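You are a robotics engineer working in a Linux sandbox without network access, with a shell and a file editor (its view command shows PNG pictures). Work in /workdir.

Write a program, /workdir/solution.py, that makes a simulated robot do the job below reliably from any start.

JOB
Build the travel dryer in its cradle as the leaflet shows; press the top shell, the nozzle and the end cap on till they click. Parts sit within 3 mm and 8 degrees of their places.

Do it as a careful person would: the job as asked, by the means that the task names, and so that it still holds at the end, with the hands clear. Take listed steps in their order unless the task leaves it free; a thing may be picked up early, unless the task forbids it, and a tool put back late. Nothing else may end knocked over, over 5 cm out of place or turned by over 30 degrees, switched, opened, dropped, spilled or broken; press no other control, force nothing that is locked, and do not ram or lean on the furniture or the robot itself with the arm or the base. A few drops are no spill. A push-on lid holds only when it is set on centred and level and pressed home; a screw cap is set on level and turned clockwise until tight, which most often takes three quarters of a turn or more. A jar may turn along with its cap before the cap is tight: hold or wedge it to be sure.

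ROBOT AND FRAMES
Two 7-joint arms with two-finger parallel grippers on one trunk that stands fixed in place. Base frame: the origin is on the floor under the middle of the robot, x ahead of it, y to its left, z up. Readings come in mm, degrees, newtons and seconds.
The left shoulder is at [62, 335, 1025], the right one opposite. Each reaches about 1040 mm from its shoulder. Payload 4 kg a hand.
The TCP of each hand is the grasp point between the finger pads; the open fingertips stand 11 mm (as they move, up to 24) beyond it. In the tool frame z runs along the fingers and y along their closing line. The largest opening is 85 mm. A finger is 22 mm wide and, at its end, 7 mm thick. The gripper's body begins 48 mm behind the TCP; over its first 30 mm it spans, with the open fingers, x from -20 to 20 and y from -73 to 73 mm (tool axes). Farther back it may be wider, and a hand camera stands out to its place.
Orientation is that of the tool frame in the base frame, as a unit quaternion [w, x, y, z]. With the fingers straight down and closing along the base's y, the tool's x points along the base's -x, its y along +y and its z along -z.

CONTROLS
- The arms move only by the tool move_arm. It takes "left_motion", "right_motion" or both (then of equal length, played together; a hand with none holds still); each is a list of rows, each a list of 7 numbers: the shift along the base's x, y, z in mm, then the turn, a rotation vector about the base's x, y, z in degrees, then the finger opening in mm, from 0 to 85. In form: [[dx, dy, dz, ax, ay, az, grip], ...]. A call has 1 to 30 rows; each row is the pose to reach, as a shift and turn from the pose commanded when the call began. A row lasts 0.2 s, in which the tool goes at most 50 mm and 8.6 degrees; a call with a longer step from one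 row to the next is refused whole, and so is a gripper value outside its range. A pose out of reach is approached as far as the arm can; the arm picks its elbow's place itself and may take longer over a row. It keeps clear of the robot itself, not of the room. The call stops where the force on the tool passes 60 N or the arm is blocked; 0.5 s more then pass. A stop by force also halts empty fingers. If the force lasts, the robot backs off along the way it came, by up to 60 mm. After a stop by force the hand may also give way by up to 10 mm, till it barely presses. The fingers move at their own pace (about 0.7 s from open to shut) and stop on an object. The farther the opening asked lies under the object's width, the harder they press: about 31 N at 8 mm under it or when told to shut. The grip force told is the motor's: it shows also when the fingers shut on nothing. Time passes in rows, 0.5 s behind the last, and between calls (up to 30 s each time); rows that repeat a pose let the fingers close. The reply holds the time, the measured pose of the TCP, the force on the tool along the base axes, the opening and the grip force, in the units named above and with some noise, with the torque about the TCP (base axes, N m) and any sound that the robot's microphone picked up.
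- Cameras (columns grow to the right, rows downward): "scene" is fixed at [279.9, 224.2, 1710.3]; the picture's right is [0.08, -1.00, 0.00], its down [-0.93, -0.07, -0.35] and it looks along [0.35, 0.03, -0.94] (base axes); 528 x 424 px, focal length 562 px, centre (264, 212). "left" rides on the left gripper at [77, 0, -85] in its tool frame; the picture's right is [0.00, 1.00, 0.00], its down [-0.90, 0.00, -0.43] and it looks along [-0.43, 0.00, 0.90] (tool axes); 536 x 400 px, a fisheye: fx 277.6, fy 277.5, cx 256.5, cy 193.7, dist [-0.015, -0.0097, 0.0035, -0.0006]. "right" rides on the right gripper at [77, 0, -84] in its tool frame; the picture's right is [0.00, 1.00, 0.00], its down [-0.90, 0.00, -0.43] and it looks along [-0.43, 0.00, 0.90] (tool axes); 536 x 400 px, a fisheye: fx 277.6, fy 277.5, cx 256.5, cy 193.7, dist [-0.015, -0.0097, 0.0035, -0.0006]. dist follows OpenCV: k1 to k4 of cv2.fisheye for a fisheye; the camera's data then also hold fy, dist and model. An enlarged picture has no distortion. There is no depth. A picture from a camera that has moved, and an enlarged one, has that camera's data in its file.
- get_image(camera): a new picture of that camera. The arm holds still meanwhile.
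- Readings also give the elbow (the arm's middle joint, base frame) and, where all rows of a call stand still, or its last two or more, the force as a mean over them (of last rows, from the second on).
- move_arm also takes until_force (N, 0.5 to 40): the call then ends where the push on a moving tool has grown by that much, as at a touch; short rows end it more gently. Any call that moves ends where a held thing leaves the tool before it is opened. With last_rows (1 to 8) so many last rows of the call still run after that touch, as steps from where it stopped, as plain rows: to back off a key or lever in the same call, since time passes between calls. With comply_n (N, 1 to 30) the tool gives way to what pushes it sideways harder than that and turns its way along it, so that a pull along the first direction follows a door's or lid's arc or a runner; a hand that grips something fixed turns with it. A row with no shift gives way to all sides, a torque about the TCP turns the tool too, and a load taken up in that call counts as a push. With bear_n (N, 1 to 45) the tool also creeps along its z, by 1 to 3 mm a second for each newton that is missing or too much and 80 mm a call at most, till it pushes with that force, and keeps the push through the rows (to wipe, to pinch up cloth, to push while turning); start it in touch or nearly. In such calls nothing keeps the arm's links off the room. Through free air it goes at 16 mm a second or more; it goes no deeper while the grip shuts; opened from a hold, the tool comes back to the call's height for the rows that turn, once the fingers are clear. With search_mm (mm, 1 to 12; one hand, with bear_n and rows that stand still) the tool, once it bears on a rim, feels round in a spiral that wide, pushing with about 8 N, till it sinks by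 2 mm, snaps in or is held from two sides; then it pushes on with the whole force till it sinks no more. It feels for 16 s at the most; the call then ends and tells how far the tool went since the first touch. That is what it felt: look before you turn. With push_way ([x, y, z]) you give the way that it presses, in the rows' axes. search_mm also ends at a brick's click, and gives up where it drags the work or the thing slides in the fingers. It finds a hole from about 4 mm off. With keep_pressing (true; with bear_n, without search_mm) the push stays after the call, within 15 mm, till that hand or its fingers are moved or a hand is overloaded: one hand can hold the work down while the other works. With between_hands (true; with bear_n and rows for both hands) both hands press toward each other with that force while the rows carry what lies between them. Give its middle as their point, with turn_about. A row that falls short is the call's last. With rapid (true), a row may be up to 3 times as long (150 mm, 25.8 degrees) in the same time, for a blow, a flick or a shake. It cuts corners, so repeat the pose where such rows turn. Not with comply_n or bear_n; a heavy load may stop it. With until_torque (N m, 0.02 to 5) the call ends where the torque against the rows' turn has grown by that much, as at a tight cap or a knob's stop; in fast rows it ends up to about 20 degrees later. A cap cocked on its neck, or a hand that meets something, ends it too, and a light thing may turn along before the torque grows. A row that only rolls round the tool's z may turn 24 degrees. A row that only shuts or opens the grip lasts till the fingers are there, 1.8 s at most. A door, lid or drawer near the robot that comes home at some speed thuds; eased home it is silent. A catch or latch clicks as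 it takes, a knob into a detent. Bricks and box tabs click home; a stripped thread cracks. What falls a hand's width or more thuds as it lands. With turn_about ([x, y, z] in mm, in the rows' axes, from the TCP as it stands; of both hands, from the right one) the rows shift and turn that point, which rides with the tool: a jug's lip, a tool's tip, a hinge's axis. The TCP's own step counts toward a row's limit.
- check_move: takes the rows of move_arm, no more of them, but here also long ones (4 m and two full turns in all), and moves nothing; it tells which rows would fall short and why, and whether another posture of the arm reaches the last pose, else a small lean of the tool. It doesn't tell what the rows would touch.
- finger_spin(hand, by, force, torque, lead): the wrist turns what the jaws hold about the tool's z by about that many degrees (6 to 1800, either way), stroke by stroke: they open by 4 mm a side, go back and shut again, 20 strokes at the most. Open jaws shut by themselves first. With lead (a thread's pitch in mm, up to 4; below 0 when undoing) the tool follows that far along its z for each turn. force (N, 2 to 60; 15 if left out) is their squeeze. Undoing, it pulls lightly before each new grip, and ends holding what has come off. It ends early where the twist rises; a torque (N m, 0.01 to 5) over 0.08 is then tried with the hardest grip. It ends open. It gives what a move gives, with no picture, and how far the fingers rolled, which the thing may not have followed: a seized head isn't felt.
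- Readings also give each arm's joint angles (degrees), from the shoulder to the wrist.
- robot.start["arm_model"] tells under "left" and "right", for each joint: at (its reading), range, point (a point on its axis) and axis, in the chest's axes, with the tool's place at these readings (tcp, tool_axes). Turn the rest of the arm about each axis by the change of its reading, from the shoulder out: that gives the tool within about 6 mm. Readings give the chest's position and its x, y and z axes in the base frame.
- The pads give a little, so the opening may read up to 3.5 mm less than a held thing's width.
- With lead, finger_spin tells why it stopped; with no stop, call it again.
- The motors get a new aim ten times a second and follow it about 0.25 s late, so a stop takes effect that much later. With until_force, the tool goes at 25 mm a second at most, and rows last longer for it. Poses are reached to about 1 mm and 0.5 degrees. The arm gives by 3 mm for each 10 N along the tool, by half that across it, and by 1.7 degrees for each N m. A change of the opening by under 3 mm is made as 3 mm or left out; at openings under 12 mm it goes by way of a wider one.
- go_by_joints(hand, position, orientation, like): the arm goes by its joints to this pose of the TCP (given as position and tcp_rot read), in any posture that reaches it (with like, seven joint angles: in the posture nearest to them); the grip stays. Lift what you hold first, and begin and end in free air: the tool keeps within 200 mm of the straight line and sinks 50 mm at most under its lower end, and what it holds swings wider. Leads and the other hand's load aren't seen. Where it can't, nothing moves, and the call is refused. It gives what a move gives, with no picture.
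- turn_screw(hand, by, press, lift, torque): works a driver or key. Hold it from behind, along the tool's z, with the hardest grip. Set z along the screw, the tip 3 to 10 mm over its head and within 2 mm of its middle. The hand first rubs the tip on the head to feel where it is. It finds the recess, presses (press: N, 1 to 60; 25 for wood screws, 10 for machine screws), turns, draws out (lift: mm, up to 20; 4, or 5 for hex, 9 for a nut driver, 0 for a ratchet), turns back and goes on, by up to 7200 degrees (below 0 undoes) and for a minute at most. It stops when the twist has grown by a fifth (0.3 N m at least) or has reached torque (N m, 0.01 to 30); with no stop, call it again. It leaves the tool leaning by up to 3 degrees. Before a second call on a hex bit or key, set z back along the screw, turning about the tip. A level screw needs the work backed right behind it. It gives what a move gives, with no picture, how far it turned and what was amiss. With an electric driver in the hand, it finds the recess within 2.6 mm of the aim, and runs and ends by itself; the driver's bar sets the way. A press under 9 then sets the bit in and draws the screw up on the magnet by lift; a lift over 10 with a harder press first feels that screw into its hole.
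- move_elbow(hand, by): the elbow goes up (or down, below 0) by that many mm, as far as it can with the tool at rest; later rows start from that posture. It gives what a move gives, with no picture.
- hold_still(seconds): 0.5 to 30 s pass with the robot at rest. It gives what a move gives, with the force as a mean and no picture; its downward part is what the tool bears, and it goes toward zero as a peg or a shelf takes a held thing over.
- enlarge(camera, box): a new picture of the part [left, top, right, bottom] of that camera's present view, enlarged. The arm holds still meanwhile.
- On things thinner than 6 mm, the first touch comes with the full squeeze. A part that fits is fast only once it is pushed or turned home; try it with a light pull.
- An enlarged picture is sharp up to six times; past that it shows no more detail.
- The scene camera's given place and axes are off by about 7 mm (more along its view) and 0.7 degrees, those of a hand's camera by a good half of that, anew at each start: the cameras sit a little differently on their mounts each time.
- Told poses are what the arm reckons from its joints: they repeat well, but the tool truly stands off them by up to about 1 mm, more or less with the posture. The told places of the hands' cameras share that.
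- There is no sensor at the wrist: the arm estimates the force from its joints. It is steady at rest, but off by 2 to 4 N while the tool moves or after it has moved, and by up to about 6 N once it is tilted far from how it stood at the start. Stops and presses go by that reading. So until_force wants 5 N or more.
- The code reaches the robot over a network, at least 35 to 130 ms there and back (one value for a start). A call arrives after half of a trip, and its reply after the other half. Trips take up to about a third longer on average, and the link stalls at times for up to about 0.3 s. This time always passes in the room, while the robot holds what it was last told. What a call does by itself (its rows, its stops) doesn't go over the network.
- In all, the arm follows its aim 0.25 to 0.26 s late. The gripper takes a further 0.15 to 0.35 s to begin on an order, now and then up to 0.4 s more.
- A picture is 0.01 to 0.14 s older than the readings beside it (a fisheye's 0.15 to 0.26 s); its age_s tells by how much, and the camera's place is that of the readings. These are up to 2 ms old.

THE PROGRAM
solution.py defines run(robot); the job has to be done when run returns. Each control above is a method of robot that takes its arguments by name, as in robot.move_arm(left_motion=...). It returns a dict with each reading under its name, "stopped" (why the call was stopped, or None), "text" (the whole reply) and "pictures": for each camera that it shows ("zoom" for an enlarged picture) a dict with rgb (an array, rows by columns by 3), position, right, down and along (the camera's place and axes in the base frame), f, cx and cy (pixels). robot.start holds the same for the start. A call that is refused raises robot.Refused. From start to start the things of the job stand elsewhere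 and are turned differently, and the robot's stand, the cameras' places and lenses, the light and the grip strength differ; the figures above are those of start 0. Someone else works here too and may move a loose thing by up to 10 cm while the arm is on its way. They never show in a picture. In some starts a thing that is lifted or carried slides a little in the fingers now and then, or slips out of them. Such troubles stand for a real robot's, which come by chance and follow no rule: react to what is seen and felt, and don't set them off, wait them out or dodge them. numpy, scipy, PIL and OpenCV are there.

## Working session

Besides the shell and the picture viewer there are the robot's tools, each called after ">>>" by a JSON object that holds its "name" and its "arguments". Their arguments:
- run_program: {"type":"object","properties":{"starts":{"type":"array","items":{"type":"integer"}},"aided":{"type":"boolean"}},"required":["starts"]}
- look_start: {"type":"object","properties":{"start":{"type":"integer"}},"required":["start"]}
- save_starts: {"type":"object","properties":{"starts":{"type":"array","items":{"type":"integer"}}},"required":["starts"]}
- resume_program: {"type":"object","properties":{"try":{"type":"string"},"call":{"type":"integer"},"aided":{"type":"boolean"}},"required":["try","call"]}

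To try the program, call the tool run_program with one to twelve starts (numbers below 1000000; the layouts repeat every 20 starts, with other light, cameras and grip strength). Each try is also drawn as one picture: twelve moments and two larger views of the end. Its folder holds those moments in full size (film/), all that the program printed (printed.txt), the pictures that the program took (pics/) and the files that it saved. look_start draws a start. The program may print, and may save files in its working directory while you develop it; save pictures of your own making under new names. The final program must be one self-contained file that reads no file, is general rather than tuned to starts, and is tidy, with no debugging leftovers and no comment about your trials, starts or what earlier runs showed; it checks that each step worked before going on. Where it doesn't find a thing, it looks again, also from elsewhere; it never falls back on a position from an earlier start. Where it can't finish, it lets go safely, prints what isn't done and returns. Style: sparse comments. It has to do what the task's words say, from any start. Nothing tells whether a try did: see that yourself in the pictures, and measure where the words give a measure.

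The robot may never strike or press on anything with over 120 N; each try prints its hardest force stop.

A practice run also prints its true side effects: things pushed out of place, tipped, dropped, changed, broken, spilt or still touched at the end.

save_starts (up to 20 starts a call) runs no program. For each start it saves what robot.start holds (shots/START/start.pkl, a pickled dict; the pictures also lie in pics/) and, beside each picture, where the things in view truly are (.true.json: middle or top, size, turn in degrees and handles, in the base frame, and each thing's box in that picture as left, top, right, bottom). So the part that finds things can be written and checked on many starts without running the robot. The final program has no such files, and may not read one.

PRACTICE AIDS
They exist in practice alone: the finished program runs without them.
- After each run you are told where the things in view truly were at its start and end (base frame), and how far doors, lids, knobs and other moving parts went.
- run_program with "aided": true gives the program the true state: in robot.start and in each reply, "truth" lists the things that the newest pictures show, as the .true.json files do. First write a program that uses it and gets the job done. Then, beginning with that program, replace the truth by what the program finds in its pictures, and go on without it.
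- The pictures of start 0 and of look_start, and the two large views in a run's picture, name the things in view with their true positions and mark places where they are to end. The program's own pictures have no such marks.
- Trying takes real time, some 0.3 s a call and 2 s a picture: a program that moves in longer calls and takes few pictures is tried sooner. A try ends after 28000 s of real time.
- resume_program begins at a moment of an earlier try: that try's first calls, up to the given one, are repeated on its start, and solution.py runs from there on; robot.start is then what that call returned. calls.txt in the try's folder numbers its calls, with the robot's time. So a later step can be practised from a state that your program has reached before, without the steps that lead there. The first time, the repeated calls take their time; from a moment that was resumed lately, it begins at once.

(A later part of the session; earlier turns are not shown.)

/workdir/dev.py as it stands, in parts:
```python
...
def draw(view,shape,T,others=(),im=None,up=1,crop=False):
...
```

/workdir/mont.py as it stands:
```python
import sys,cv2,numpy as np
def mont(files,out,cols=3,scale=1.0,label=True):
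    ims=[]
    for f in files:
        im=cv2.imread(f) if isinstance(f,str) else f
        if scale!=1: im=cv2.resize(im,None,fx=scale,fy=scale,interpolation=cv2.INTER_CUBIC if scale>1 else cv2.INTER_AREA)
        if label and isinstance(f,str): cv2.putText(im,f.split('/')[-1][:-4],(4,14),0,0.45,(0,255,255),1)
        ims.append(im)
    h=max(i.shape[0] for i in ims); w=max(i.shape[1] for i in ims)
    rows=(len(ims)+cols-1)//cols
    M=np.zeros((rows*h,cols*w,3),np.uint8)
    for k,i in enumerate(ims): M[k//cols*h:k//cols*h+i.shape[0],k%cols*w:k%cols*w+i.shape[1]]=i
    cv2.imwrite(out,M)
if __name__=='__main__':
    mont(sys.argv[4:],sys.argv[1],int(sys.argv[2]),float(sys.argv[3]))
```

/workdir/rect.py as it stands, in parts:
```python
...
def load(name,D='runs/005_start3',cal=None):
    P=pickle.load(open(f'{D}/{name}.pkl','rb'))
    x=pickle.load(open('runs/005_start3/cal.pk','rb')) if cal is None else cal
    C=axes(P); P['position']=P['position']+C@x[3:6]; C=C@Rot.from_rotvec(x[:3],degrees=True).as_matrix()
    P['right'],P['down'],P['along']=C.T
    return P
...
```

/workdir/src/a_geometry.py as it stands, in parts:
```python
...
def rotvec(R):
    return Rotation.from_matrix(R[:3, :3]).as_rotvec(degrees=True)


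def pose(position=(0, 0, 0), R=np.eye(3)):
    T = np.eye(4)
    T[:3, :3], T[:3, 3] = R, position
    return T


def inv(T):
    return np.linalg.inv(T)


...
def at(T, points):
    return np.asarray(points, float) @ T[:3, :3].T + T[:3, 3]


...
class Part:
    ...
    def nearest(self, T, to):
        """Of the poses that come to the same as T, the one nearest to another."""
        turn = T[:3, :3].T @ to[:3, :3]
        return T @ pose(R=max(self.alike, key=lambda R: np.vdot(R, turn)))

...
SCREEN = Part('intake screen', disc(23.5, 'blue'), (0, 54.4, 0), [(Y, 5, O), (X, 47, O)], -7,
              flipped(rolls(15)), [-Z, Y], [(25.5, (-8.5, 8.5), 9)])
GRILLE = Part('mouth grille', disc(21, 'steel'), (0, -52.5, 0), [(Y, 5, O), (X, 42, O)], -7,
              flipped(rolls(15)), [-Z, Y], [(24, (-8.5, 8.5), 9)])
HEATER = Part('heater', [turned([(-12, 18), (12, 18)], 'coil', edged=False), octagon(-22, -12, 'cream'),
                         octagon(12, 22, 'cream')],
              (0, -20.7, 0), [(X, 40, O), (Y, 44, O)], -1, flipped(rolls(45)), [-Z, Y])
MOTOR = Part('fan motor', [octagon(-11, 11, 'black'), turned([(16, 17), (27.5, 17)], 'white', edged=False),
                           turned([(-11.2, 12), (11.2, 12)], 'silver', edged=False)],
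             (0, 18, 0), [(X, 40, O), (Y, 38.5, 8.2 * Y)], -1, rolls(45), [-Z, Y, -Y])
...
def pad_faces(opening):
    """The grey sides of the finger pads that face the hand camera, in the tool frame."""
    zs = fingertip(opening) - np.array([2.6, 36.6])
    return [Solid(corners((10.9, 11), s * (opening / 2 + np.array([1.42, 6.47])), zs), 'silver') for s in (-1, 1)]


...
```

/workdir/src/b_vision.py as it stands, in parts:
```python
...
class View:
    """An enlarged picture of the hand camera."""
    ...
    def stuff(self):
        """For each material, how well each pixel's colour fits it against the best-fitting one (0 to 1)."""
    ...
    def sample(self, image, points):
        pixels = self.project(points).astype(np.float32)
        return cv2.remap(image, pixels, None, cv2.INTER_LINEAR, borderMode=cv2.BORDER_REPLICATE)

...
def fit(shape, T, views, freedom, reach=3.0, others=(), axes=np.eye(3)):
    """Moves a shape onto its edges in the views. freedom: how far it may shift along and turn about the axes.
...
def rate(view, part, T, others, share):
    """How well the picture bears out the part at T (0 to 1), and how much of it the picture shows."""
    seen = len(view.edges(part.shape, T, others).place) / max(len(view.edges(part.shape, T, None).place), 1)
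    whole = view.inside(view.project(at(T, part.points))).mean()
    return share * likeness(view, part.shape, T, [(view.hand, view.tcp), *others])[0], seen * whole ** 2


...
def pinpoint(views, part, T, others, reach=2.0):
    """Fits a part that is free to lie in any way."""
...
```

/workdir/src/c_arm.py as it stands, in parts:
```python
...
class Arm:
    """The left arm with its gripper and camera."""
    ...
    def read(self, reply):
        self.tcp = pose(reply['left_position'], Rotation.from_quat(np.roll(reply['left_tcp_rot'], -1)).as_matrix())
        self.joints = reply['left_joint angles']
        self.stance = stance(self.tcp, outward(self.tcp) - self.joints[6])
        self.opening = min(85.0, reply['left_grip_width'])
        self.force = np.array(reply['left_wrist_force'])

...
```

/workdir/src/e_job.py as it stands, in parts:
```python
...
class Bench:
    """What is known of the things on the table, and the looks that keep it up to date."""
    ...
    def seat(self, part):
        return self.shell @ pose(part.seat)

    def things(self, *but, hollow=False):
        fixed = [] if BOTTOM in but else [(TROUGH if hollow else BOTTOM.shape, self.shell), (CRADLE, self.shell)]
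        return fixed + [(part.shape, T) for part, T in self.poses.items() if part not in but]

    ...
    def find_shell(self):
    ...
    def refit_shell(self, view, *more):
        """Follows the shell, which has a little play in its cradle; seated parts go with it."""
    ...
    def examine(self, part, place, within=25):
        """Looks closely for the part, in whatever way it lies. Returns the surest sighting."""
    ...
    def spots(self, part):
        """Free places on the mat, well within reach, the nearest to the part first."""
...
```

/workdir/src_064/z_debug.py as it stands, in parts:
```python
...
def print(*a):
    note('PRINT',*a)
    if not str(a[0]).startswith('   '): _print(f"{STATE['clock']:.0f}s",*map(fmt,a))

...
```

```bash
cd /workdir; grep -E "cord inlet (sits|take|grip)" runs/062_start300/log.txt | cut -c1-200; ls runs/064_start414 runs/064_start414/pics | head -150 | tr '\n' ' '; cat runs/064_start414/printed.txt; grep -c . runs/064_start414/calls.txt
```

```text
212s c160 p30 cord inlet take [806.1 299.0 775.0 -137.9 5.0 -5.6 0.00] put [680.2 206.9 775.0 -120.0 6.5 -3.7 0.00] 16 False
221s c165 p31 cord inlet take [803.8 297.5 775.0 -141.1 4.7 -5.8 0.00] put [666.6 220.5 775.0 -150.0 3.7 -6.5 0.00] 16 False
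228s c168 p31 cord inlet grip 16.0 [0.18 -0.43 -0.37]
237s c178 p31 cord inlet take [663.3 218.6 768.6 -60.0 0.00 -0.00 0.00] put [663.3 218.6 768.6 -60.0 0.00 -0.00 0.00] 24 False
244s c186 p32 cord inlet take [665.7 218.9 768.6 -59.7 -0.00 -0.00 0.00] put [663.3 218.6 768.6 -60.0 0.00 -0.00 0.00] 24 False
251s c190 p32 cord inlet grip 24.0 [0.50 0.44 0.34]
256s c198 p32 cord inlet take [663.3 218.6 768.6 -60.0 0.00 -0.00 0.00] put [663.3 218.6 768.6 -60.0 0.00 -0.00 0.00] 24 False
259s c205 p33 cord inlet take [664.3 218.0 768.6 -59.4 -0.00 -0.00 0.00] put [663.3 218.6 768.6 -60.0 0.00 -0.00 0.00] 24 False
267s c210 p33 cord inlet grip 24.0 [-0.19 0.03 0.44]
272s c215 p33 cord inlet take [663.3 218.6 776.6 120.0 0.00 -0.00 0.00] put [617.9 307.5 810.5 0.08 0.00 -0.00 0.00] 24 True
280s c221 p34 cord inlet take [662.7 220.0 776.6 119.3 -0.00 -0.00 0.00] put [617.9 307.5 810.5 0.08 0.00 -0.00 0.00] 24 True
288s c226 p34 cord inlet grip 24.0 [-0.39 -0.11 -1.1]
300s c237 p37 cord inlet sits 0.68 [-0.14 0.02 0.04] [0.10 1.3 -0.41] TRUE [617, 307, 785] -90 0
runs/064_start414: calls.txt film film.png pics printed.txt solution.py  runs/064_start414/pics: 000_left.json 000_left.png 000_right.json 000_right.png 000_scene.json 000_scene.png 006_zoom.json 006_zoom.png 009_zoom.json 009_zoom.png 011_zoom.json 011_zoom.png 013_zoom.json 013_zoom.png 016_zoom.json 016_zoom.png 021_zoom.json 021_zoom.png 030_zoom.json 030_zoom.png 034_zoom.json 034_zoom.png 042_zoom.json 042_zoom.png 046_zoom.json 046_zoom.png 055_zoom.json 055_zoom.png 059_zoom.json 059_zoom.png 142_zoom.json 142_zoom.png 147_zoom.json 147_zoom.png 152_zoom.json 152_zoom.png 160_zoom.json 160_zoom.png 164_zoom.json 164_zoom.png 172_zoom.json 172_zoom.png 178_zoom.json 178_zoom.png 185_zoom.json 185_zoom.png 191_zoom.json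 191_zoom.png 198_zoom.json 198_zoom.png 203_zoom.json 203_zoom.png 210_zoom.json 210_zoom.png 216_zoom.json 216_zoom.png 221_zoom.json 221_zoom.png 224_zoom.json 224_zoom.png 232_zoom.json 232_zoom.png 237_zoom.json 237_zoom.png 244_zoom.json 244_zoom.png 248_zoom.json 248_zoom.png 255_zoom.json 255_zoom.png 261_zoom.json 261_zoom.png 266_zoom.json 266_zoom.png 271_zoom.json 271_zoom.png 276_zoom.json 276_zoom.png 281_zoom.json 281_zoom.png 299_zoom.json 299_zoom.png 307_zoom.json 307_zoom.png 311_zoom.json 311_zoom.png 319_zoom.json 319_zoom.png 322_zoom.json 322_zoom.png 326_zoom.json 326_zoom.png 332_zoom.json 332_zoom.png 336_zoom.json 336_zoom.png 343_zoom.json 343_zoom.png 374_zoom.json 374_zoom.png 381_zoom.json 381_zoom.png 385_zoom.json 385_zoom.png 405_zoom.json 405_zoom.png 412_zoom.json 412_zoom.png 415_zoom.json 415_zoom.png mouth grille: it does not go into its place; trying again
390
```

View /workdir/runs/064_start414/film.png

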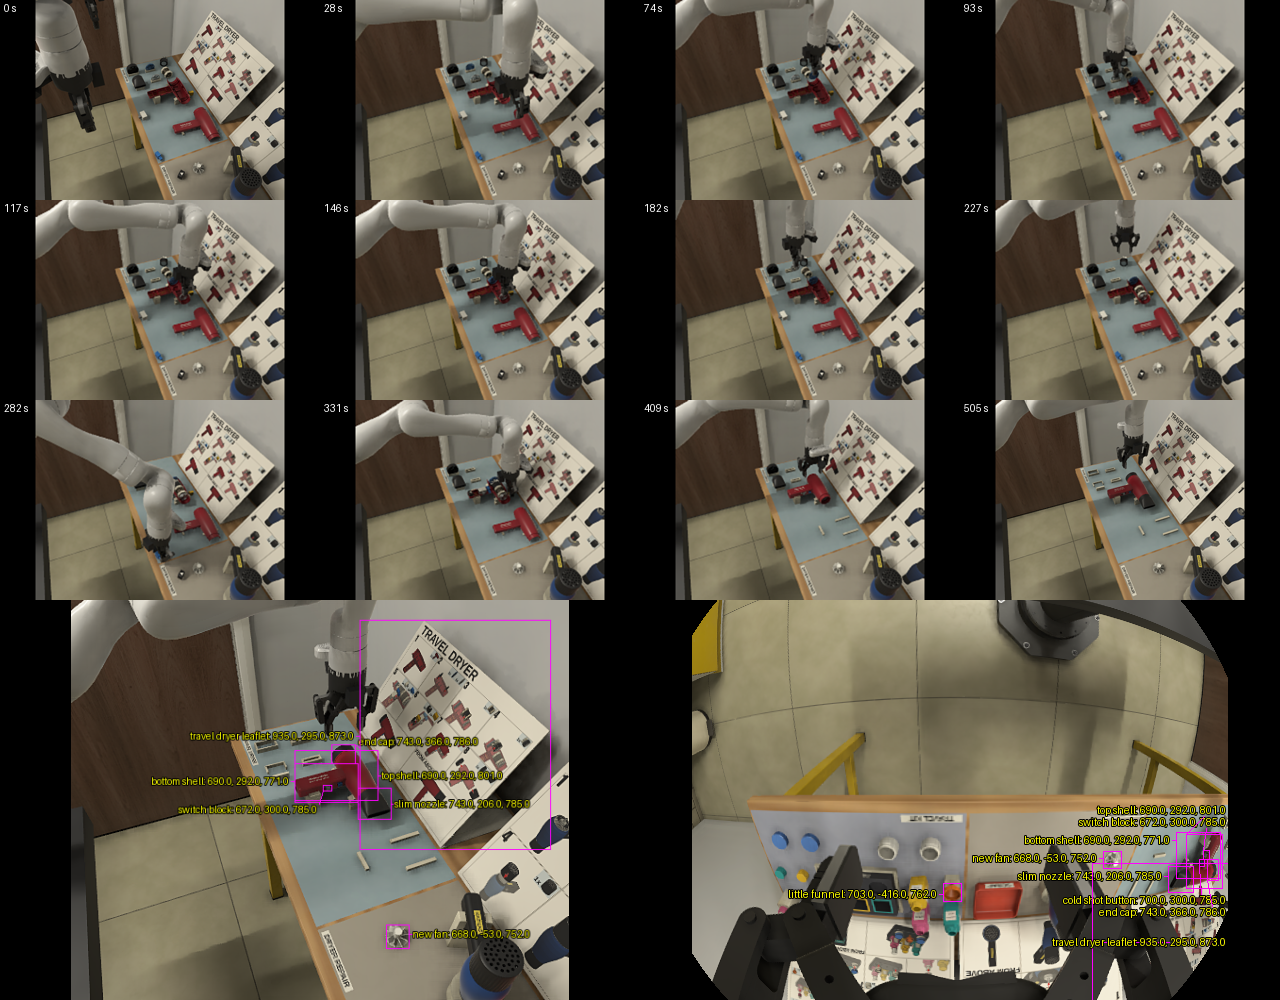

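```bash
cd /workdir && cat > sheet.py <<'E'
import sys,glob,cv2,numpy as np,os
def tile(f,s=400):
    im=cv2.resize(cv2.imread(f),(s,s),interpolation=cv2.INTER_AREA); cv2.putText(im,f.split('/')[1][4:]+' '+os.path.basename(f)[:-9],(4,16),0,0.5,(0,255,255),1); return im
def sheet(fs,cols=4,s=400,out='v/sheet.png'):
    t=[tile(f,s) for f in fs]
    while len(t)%cols: t.append(t[0]*0)
    cv2.imwrite(out,np.vstack([np.hstack(t[i:i+cols]) for i in range(0,len(t),cols)]))
def zooms(run): return sorted(glob.glob(f'runs/{run}/pics/*_zoom.png'),key=lambda f:int(os.path.basename(f).split('_')[0]))
if __name__=='__main__':
    fs=[]
    for a in sys.argv[1:]:
        run,ks=a.split(':'); z=zooms(run)
        for k in ks.split(','):
            if '..' in k: i,j=map(int,k.split('..')); fs+=z[i:j or None]
            else: fs.append(z[int(k)])
    sheet(fs,4 if len(fs)<13 else 6,400 if len(fs)<13 else 270)
E
python3 sheet.py 064_start414:-12,-11,-8,-7 064_start420:-12,-11,-8,-7
```

```text
(no output)
```

View /workdir/v/sheet.png

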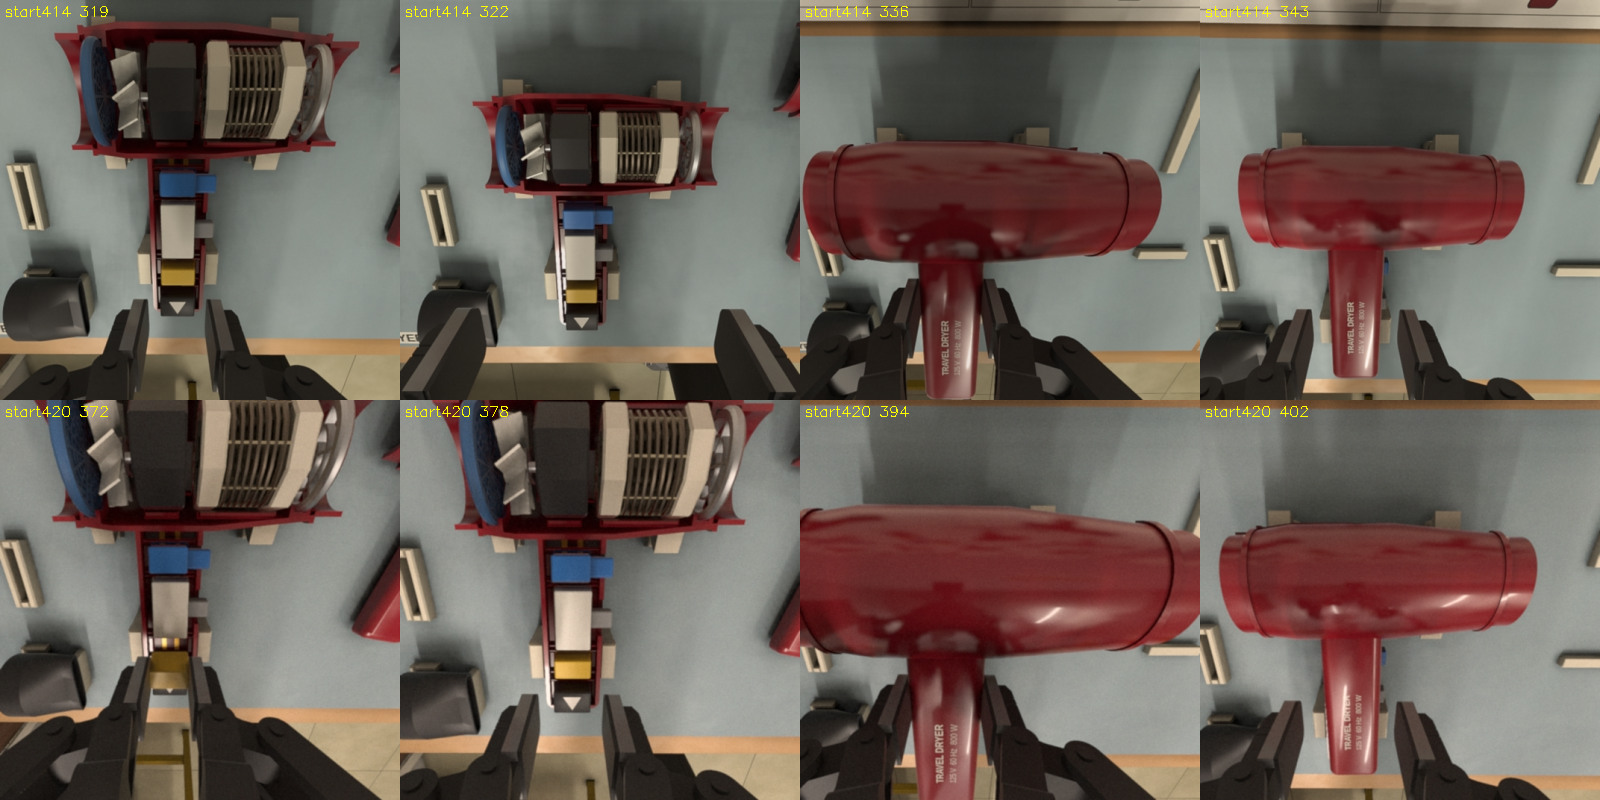

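```bash
cd /workdir && python3 sheet.py 064_start414:8..16 && cp v/sheet.png v/s1.png && python3 sheet.py 064_start422:17..41 && sed -n 44,62p runs/064_start414/calls.txt | tr '\n' ';'; python3 -c "
from sheet import *
print([os.path.basename(f)[:-9] for f in zooms('064_start422')])"
```

```text
44 92.6 s enlarge;45 94.3 s move_arm;46 96.5 s move_arm;47 97.5 s move_arm;48 97.5 s enlarge;49 98.7 s move_arm;50 99.7 s move_arm;51 100.7 s move_arm;52 102.1 s move_arm;53 103.1 s move_arm;54 104.1 s move_arm;55 105.1 s move_arm;56 106.4 s move_arm;57 107.4 s move_arm;58 108.4 s move_arm;59 109.4 s move_arm;60 110.7 s move_arm;61 111.7 s move_arm;62 112.7 s move_arm;['006', '009', '011', '013', '016', '021', '030', '033', '040', '045', '053', '058', '130', '135', '140', '145', '152', '158', '175', '181', '186', '242', '245', '247', '253', '269', '276', '281', '288', '291', '294', '296', '298', '300', '302', '304', '307', '312', '314', '322', '324', '327', '329', '331', '333', '335', '337', '340', '342', '344', '346', '349', '351', '353', '355', '364', '366', '369', '371', '373', '375', '377', '379', '381', '384', '386', '388', '390', '392', '394', '396', '401', '403', '405', '407', '409', '411', '413', '416', '418', '420', '424', '427', '429', '431', '434', '436', '451', '454', '456', '458', '460', '462', '464', '466', '468', '473', '475', '477', '479', '481', '483', '485', '487', '497', '499', '501', '503', '505', '507', '509', '512', '514', '516', '518', '520', '523', '525', '527', '529', '531', '533', '535', '537', '540', '542', '544', '547', '549', '551', '553', '555', '557', '559', '561', '563', '566', '568', '570', '572', '574', '576', '578', '581', '583', '585', '587', '591', '595', '597', '611', '613', '615', '617', '619', '621', '623', '625', '627', '629', '631', '634',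 '636', '638', '640', '643', '646', '648', '650', '652', '654', '656', '659', '661', '670', '672', '674', '676', '678', '680', '682', '685', '687', '689', '691', '693', '695', '697', '700', '704', '710', '724', '726', '728', '732', '739', '743', '750', '755', '762', '768', '772', '774', '776', '778', '780', '784', '789', '792', '799', '804', '811', '815', '821', '827', '844', '851', '854', '859', '864', '869', '873', '878', '881', '885', '892', '895', '902', '932', '939', '943', '961', '966', '969']
```

View /workdir/v/s1.png

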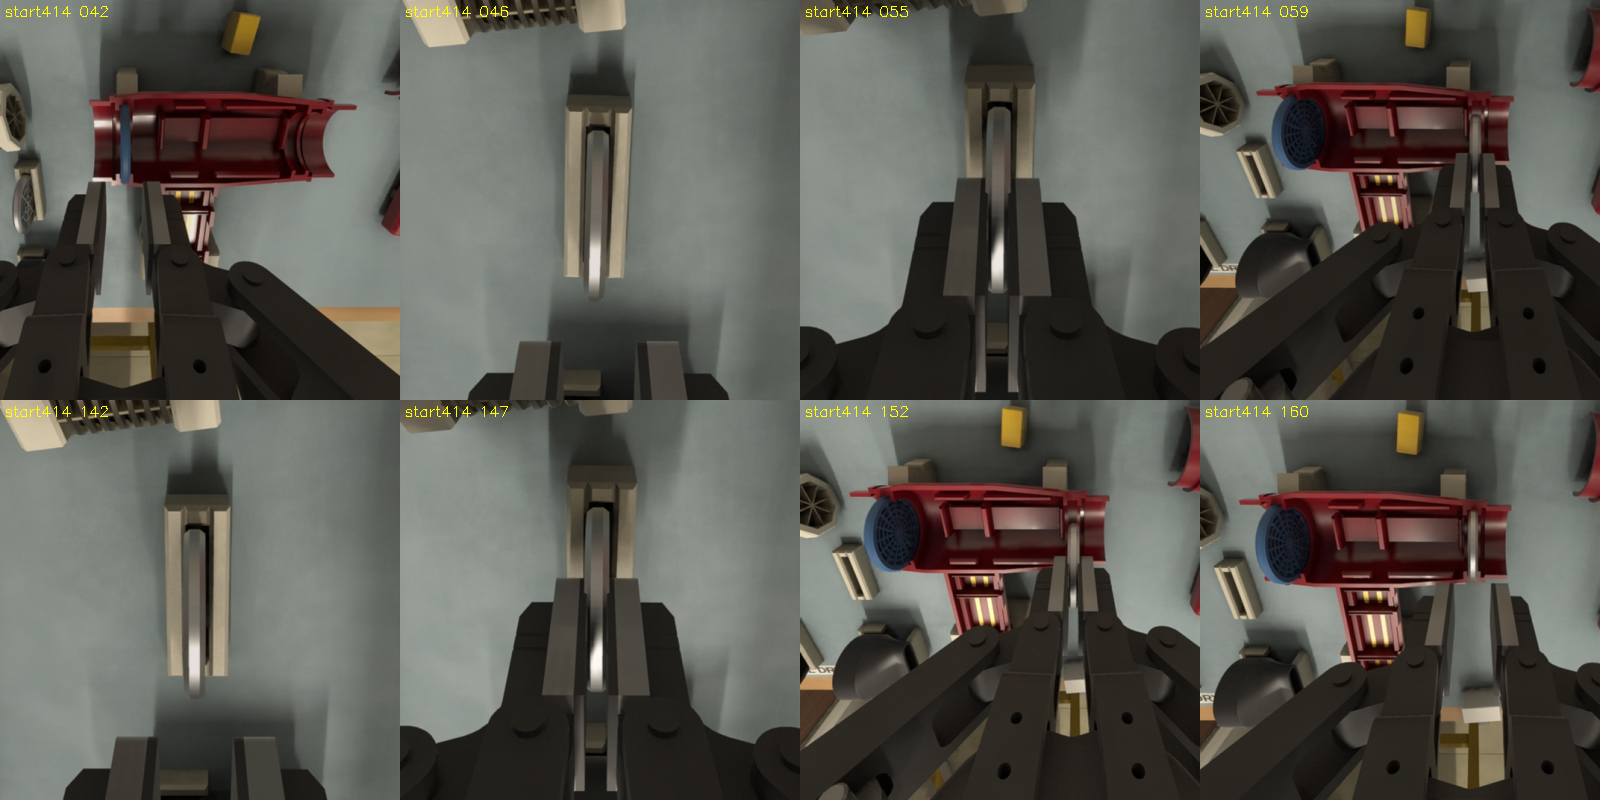

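View /workdir/v/sheet.png

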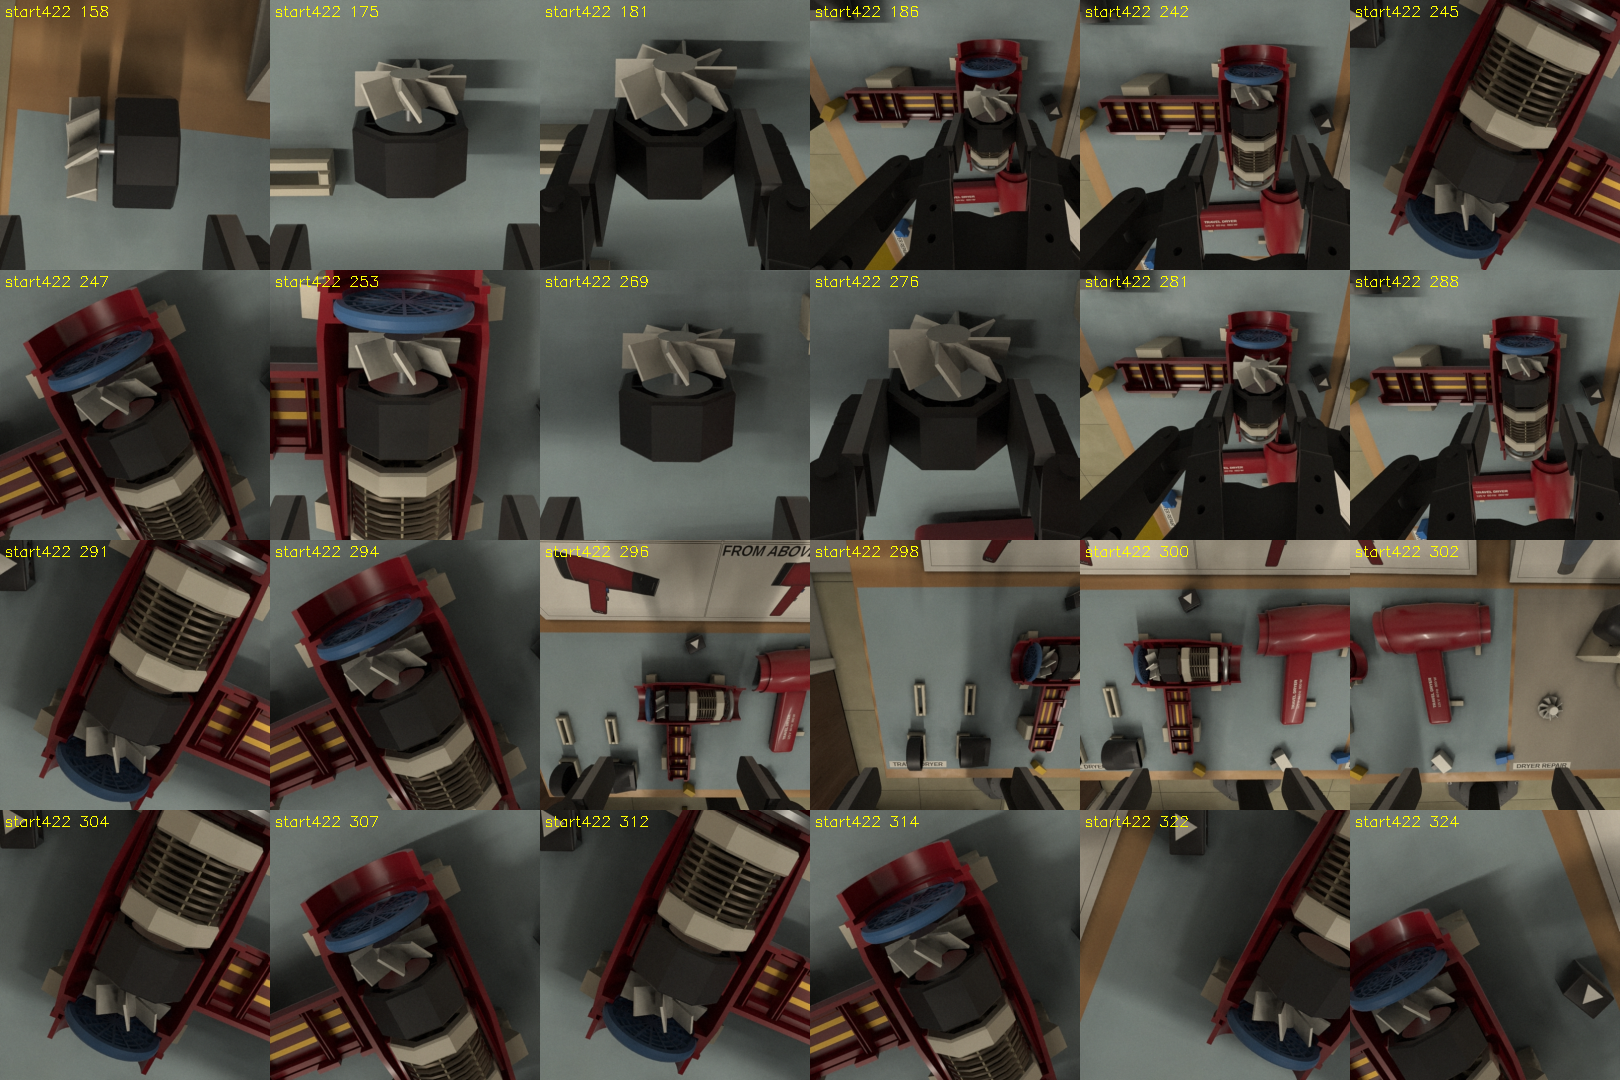

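```bash
cd /workdir && cat runs/064_start422/pics/242_zoom.json; echo; cat runs/064_start422/pics/000_left.json; echo; cat dev.py; ls runs/064_start422/ runs/064_start422/film
```

```text
{"position": [744.7, 341.5, 944.3], "right": [1.0, 0.0018, -0.0024], "down": [0.0027, -0.9016, 0.4326], "along": [-0.0014, -0.4326, -0.9016], "f": 405.1, "cx": 345.1, "cy": 212.5, "age_s": 0.192}
{"position": [367.4, 444.3, 1180.7], "right": [0.0009, 1.0, 0.0017], "down": [0.9017, -0.0016, 0.4324], "along": [0.4324, 0.0011, -0.9017], "f": 277.6, "cx": 256.5, "cy": 193.7, "fy": 277.5, "dist": [-0.015, -0.0097, 0.0035, -0.0006], "model": "fisheye", "age_s": 0.189}
import glob,pickle,os
for f in sorted(glob.glob('/workdir/src/[a-e]_*.py')): exec(compile(open(f).read(),f,'exec'))
from mont import mont
np.set_printoptions(precision=2,suppress=True,linewidth=200)
BY={p.name:p for p in PARTS+[BOTTOM]}; SHAPES={k:p.shape for k,p in BY.items()}
NAME={'slim nozzle':'nozzle'}
def loadP(path):
    P=pickle.load(open(path,'rb'))
    if isinstance(P,dict) and 'lens' in P: P['rgb']=cv2.imdecode(P['rgb'],1)
    return P
def V(run,k):
    P=loadP(glob.glob(f'/workdir/runs/{run:03d}_*')[0]+f'/v{k}.pkl' if isinstance(run,int) else f'/workdir/runs/{run}/v{k}.pkl'); v=mkview(P,Lens(*P['lens'])); v.P=P; v.shell=P['shell']; v.poses={BY[n]:T for n,T in P['poses'].items()}; return v
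def note(*a): pass
def mkview(P,mount):
    return View(P,pose(*P['tool']),min(85,P['w']),mount)
def mount0(P):
    C=np.stack([P[k] for k in('right','down','along')],1); return pose(C.T@(P['position']-P['tool'][0]))
def draw(view,shape,T,others=(),im=None,up=1,crop=False):
    if im is None:
        im=(255*(view.rgb[...,::-1]/255)**.7).astype(np.uint8); im=cv2.resize(im,None,fx=up,fy=up,interpolation=cv2.INTER_CUBIC)
    p,al,ac,tr,st=view.edges(shape,T,others); ol=tr>.5
    uv=(view.project(p)+.5)*up-.5
    for q,o in zip(uv,ol): cv2.circle(im,(int(q[0]*16),int(q[1]*16)),14,(0,255,0) if o else (255,0,255),-1,cv2.LINE_AA,4)
    if crop and len(uv):
        c=(uv.min(0)+uv.max(0))/2; r=np.ptp(uv,axis=0).max()*.62; im=cv2.resize(cv2.getRectSubPix(im,(int(2*r),int(2*r)),tuple(c.tolist())),(crop,crop),interpolation=cv2.INTER_AREA)
    return im
def truth_pose(t):
    n=NAME.get(t['name'],t['name']); c=np.array(t['centre']); y=t['yaw']
    if n=='bottom shell': return pose(c+[53,0,14.6])
    R=rot(Z*{'heater':y+180,'fan motor':y+112.5}.get(n,0 if n in('nozzle','end cap','mouth grille','intake screen') else y+90))
    P=np.vstack([s.points for s in SHAPES[n]]); return pose(c-R@((P.min(0)+P.max(0))/2),R)

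def lens0(P):
    L=Lens(mount0(P)); v=mkview(P,L)
    g=np.stack(np.meshgrid(np.arange(560,820,4.),np.arange(100,500,4.),[740.],indexing='ij'),-1)[:,:,0]
    c=v.sample(v.rgb,g).reshape(-1,3); L.mat=np.median(c[c[:,2]>c[:,0]*.95],0); return L
def cal(n):
    M,m,T=pickle.load(open(f'runs/021_start{n}/cal.pk','rb')); return Lens(M,m),T
def lens3():
    Ps=[loadP(f) for f in sorted(glob.glob('/workdir/runs/005_start3/f*.pkl'))]
    m=np.mean([mount0(P)[:3,3] for P in Ps],0); x=loadP('/workdir/runs/005_start3/cal.pk')
    L=Lens(pose(m)@pose(x[3:6],rot(x[:3]))); L.mat=np.array([113.,128,130]); return L
def truth_of(part): return ''
runs/064_start422/:
calls.txt
film
film.png
pics
printed.txt
solution.py

runs/064_start422/film:
00_0s.png
01_72s.png
02_108s.png
03_169s.png
04_266s.png
05_470s.png
06_661s.png
07_928s.png
08_1157s.png
09_1488s.png
10_1782s.png
11_2158s.png
```

>>> {"name": "save_starts", "arguments": {"starts": [422,414,419]}}

```text
shots/422: start.pkl, pics/000_scene.true.json, pics/000_right.true.json, pics/000_left.true.json
shots/414: start.pkl, pics/000_scene.true.json, pics/000_right.true.json, pics/000_left.true.json
shots/419: start.pkl, pics/000_scene.true.json, pics/000_right.true.json, pics/000_left.true.json
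```

```bash
cd /workdir && cat > un.py <<'E'
exec(open('/workdir/dev.py').read())
import json
class Run:
    def __init__(s,run):
        s.run=run; S=pickle.load(open(f"/workdir/shots/{run.split('start')[1]}/start.pkl",'rb'))
        class R: start=S
        s.arm=Arm(R); s.ks=sorted(int(os.path.basename(f).split('_')[0]) for f in glob.glob(f'/workdir/runs/{run}/pics/*_zoom.png'))
        s.bench=b=Bench(s.arm); it=iter(s.ks); s.arm.look=lambda *a:s.view(next(it)); b.find_shell()
    def view(s,k,w=85):
        P=json.load(open(f'/workdir/runs/{s.run}/pics/{k:03d}_zoom.json')); P['rgb']=cv2.imread(f'/workdir/runs/{s.run}/pics/{k:03d}_zoom.png')[...,::-1]
        C=pose(P['position'],Rotation.from_matrix(np.stack([P[k] for k in('right','down','along')],1)).as_matrix())
        return View(P,C@inv(s.arm.eye),w,s.arm.lens)
def note(*a): print(*[getattr(x,'name',x[:3,3] if getattr(x,'shape',0)==(4,4) else np.round(x,2) if isinstance(x,(float,list,np.ndarray)) else x) for x in a])
E
cat > t422.py <<'E'
exec(open('un.py').read())
r=Run('064_start422'); b=r.bench; print(r.arm.lens.mat, r.arm.lens.mount[:3,3])
for p in (SCREEN,GRILLE,HEATER): b.poses[p]=b.seat(p)
ims=[]
for k,k2 in (242,(245,247)),(288,(291,294)):
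    v=r.view(k,47); b.poses[MOTOR]=b.seat(MOTOR); b.refit_shell(v); seat=b.seat(MOTOR); others=b.things(MOTOR)
    T,share=fit(MOTOR.shape,seat,[v],[1.5,1.5,.3,2,2,2],2,others); print(k,share,rate(v,MOTOR,T,others,share),(inv(seat)@T)[:3,3],rotvec(inv(seat)@T))
    ims.append(draw(v,MOTOR.shape,T,others,up=3,crop=400))
    vs=[r.view(q) for q in k2]; s=pinpoint(vs,MOTOR,seat,others); print(' pin',s.sure,(inv(seat)@s.pose)[:3,3],rotvec(inv(seat)@s.pose))
    for w in [v]+vs:
        print('   ',[(st,float(w.sample(w.stuff[st],p[None]).mean().round(2)),w.sample(w.colours,p[None])[0].mean(0)) for st,p in w.spots(MOTOR.shape,T,others)])
    for w in vs: ims.append(draw(w,MOTOR.shape,s.pose,others,up=2,crop=400))
    it=iter(vs); r.arm.look=lambda *a:next(it); s=b.examine(MOTOR,at(seat,MOTOR.middle)); print((inv(seat)@MOTOR.nearest(s.pose,seat))[:3,3],rotvec(inv(seat)@MOTOR.nearest(s.pose,seat)))
cv2.imwrite('v/q.png',np.vstack([np.hstack(ims[:3]),np.hstack(ims[3:])]))
E
sleep 3; python3 t422.py
```

```text
shell 0.67 0.85 [746.55 242.55 785.3 ]
[116.02 124.22 117.99] [   0.02  -32.82 -110.76]
refit 0.78 [743.91 245.14 785.3 ]
242 0.7334388388430833 (np.float64(0.5282305222886123), np.float64(0.9298245614035088)) [-1.13 -3.08  0.19] [1.96 0.07 0.27]
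 pin 0.41725183263956855 [ 1.69 -3.37  4.8 ] [-12.11  -1.55   1.76]
    [('black', 1.0, array([-1.14,  0.11, -0.05], dtype=float32)), ('white', 0.4699999988079071, array([-0.44,  0.16, -0.08], dtype=float32))]
    [('black', 0.8799999952316284, array([-1.18,  0.14, -0.08], dtype=float32)), ('white', 0.5799999833106995, array([-0.6 ,  0.09, -0.06], dtype=float32))]
    [('black', 1.0, array([-1.16,  0.1 , -0.04], dtype=float32)), ('white', 0.4000000059604645, array([-0.6 ,  0.16, -0.08], dtype=float32))]
fan motor examine [745.26 261.84 785.3 ] [0.59 0.46 0.45 0.44] [746.13 257.77 785.84] 
[ 0.88 -4.07  0.54] [0.7  0.23 0.3 ]
refit 0.87 [744.68 244.22 785.3 ]
288 0.5911801560947121 (np.float64(0.4147590744708287), np.float64(0.8983050847457628)) [-0.51 -4.2   0.42] [-5.22  0.03  0.63]
 pin 0.521300442195631 [ 0.81 -3.33  1.48] [ 0.45 -0.8   0.89]
    [('black', 1.0, array([-1.14,  0.1 , -0.05], dtype=float32)), ('white', 0.4399999976158142, array([-0.45,  0.15, -0.08], dtype=float32))]
    [('black', 0.9399999976158142, array([-1.05,  0.14, -0.05], dtype=float32)), ('white', 0.5699999928474426, array([-0.54,  0.11, -0.07], dtype=float32))]
    [('black', 0.949999988079071, array([-1.12,  0.11, -0.05], dtype=float32)), ('white', 0.36000001430511475, array([-0.61,  0.18, -0.08], dtype=float32))]
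fan motor examine [744.98 262.03 785.3 ] [0.68 0.6  0.51 0.51] [745.79 258.7  786.78] 
[ 0.81 -3.33  1.48] [ 0.45 -0.8   0.89]
```

```bash
cd /workdir && grep -h " shell 0" runs/0[4-6]*_*/log.txt | awk '{print $7}' | sed 's/T\[//' | sort -n | tr '\n' ' '; cat > t422.py <<'E'
exec(open('un.py').read())
ims=[]
for run in '064_start422','064_start414','064_start419':
    r=Run(run); v=r.view(r.ks[0]); m=r.arm.lens.mount; print(m[:3,3],rotvec(m), r.arm.eye[:3,:3].T@r.arm.eye[:3,3], v.f, v.rgb.shape)
    im=draw(v,pad_faces(85),v.tcp,None,up=3); h=im.shape[0]; ims.append(im[int(h*.68):])
cv2.imwrite('v/q.png',np.vstack([cv2.resize(i,(1500,480)) for i in ims]))
E
python3 t422.py
```

```text
0.17 0.39 0.74 0.83 674.4 742.8 742.8 742.9 742.9 743.0 743.1 743.1 743.1 743.1 743.1 743.2 743.2 743.2 743.2 743.2 743.3 743.3 743.3 743.3 743.3 743.3 743.3 743.3 743.3 743.3 743.3 743.4 743.4 743.4 743.4 743.5 743.5 743.5 743.6 743.6 743.6 743.6 743.7 743.7 743.7 743.7 743.8 743.8 743.9 743.9 743.9 744.1 744.2 744.2 744.2 744.2 744.2 744.3 744.3 744.4 744.7 744.8 744.9 744.9 shell 0.67 0.85 [746.55 242.55 785.3 ]
[   0.02  -32.82 -110.76] [ 1.01 -0.09  0.22] [   0.27  -32.02 -108.29] 268.4 (536, 536, 3)
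shell 0.59 0.86 [743.17 293.46 785.3 ]
[   0.74  -34.76 -110.02] [ 0.3   0.14 -0.17] [   0.31  -33.44 -109.31] 268.4 (536, 536, 3)
shell 0.59 0.88 [743.48 290.25 785.3 ]
[   2.26  -31.84 -110.45] [0.74 0.09 0.19] [  -1.09  -33.59 -108.81] 268.4 (536, 536, 3)
```

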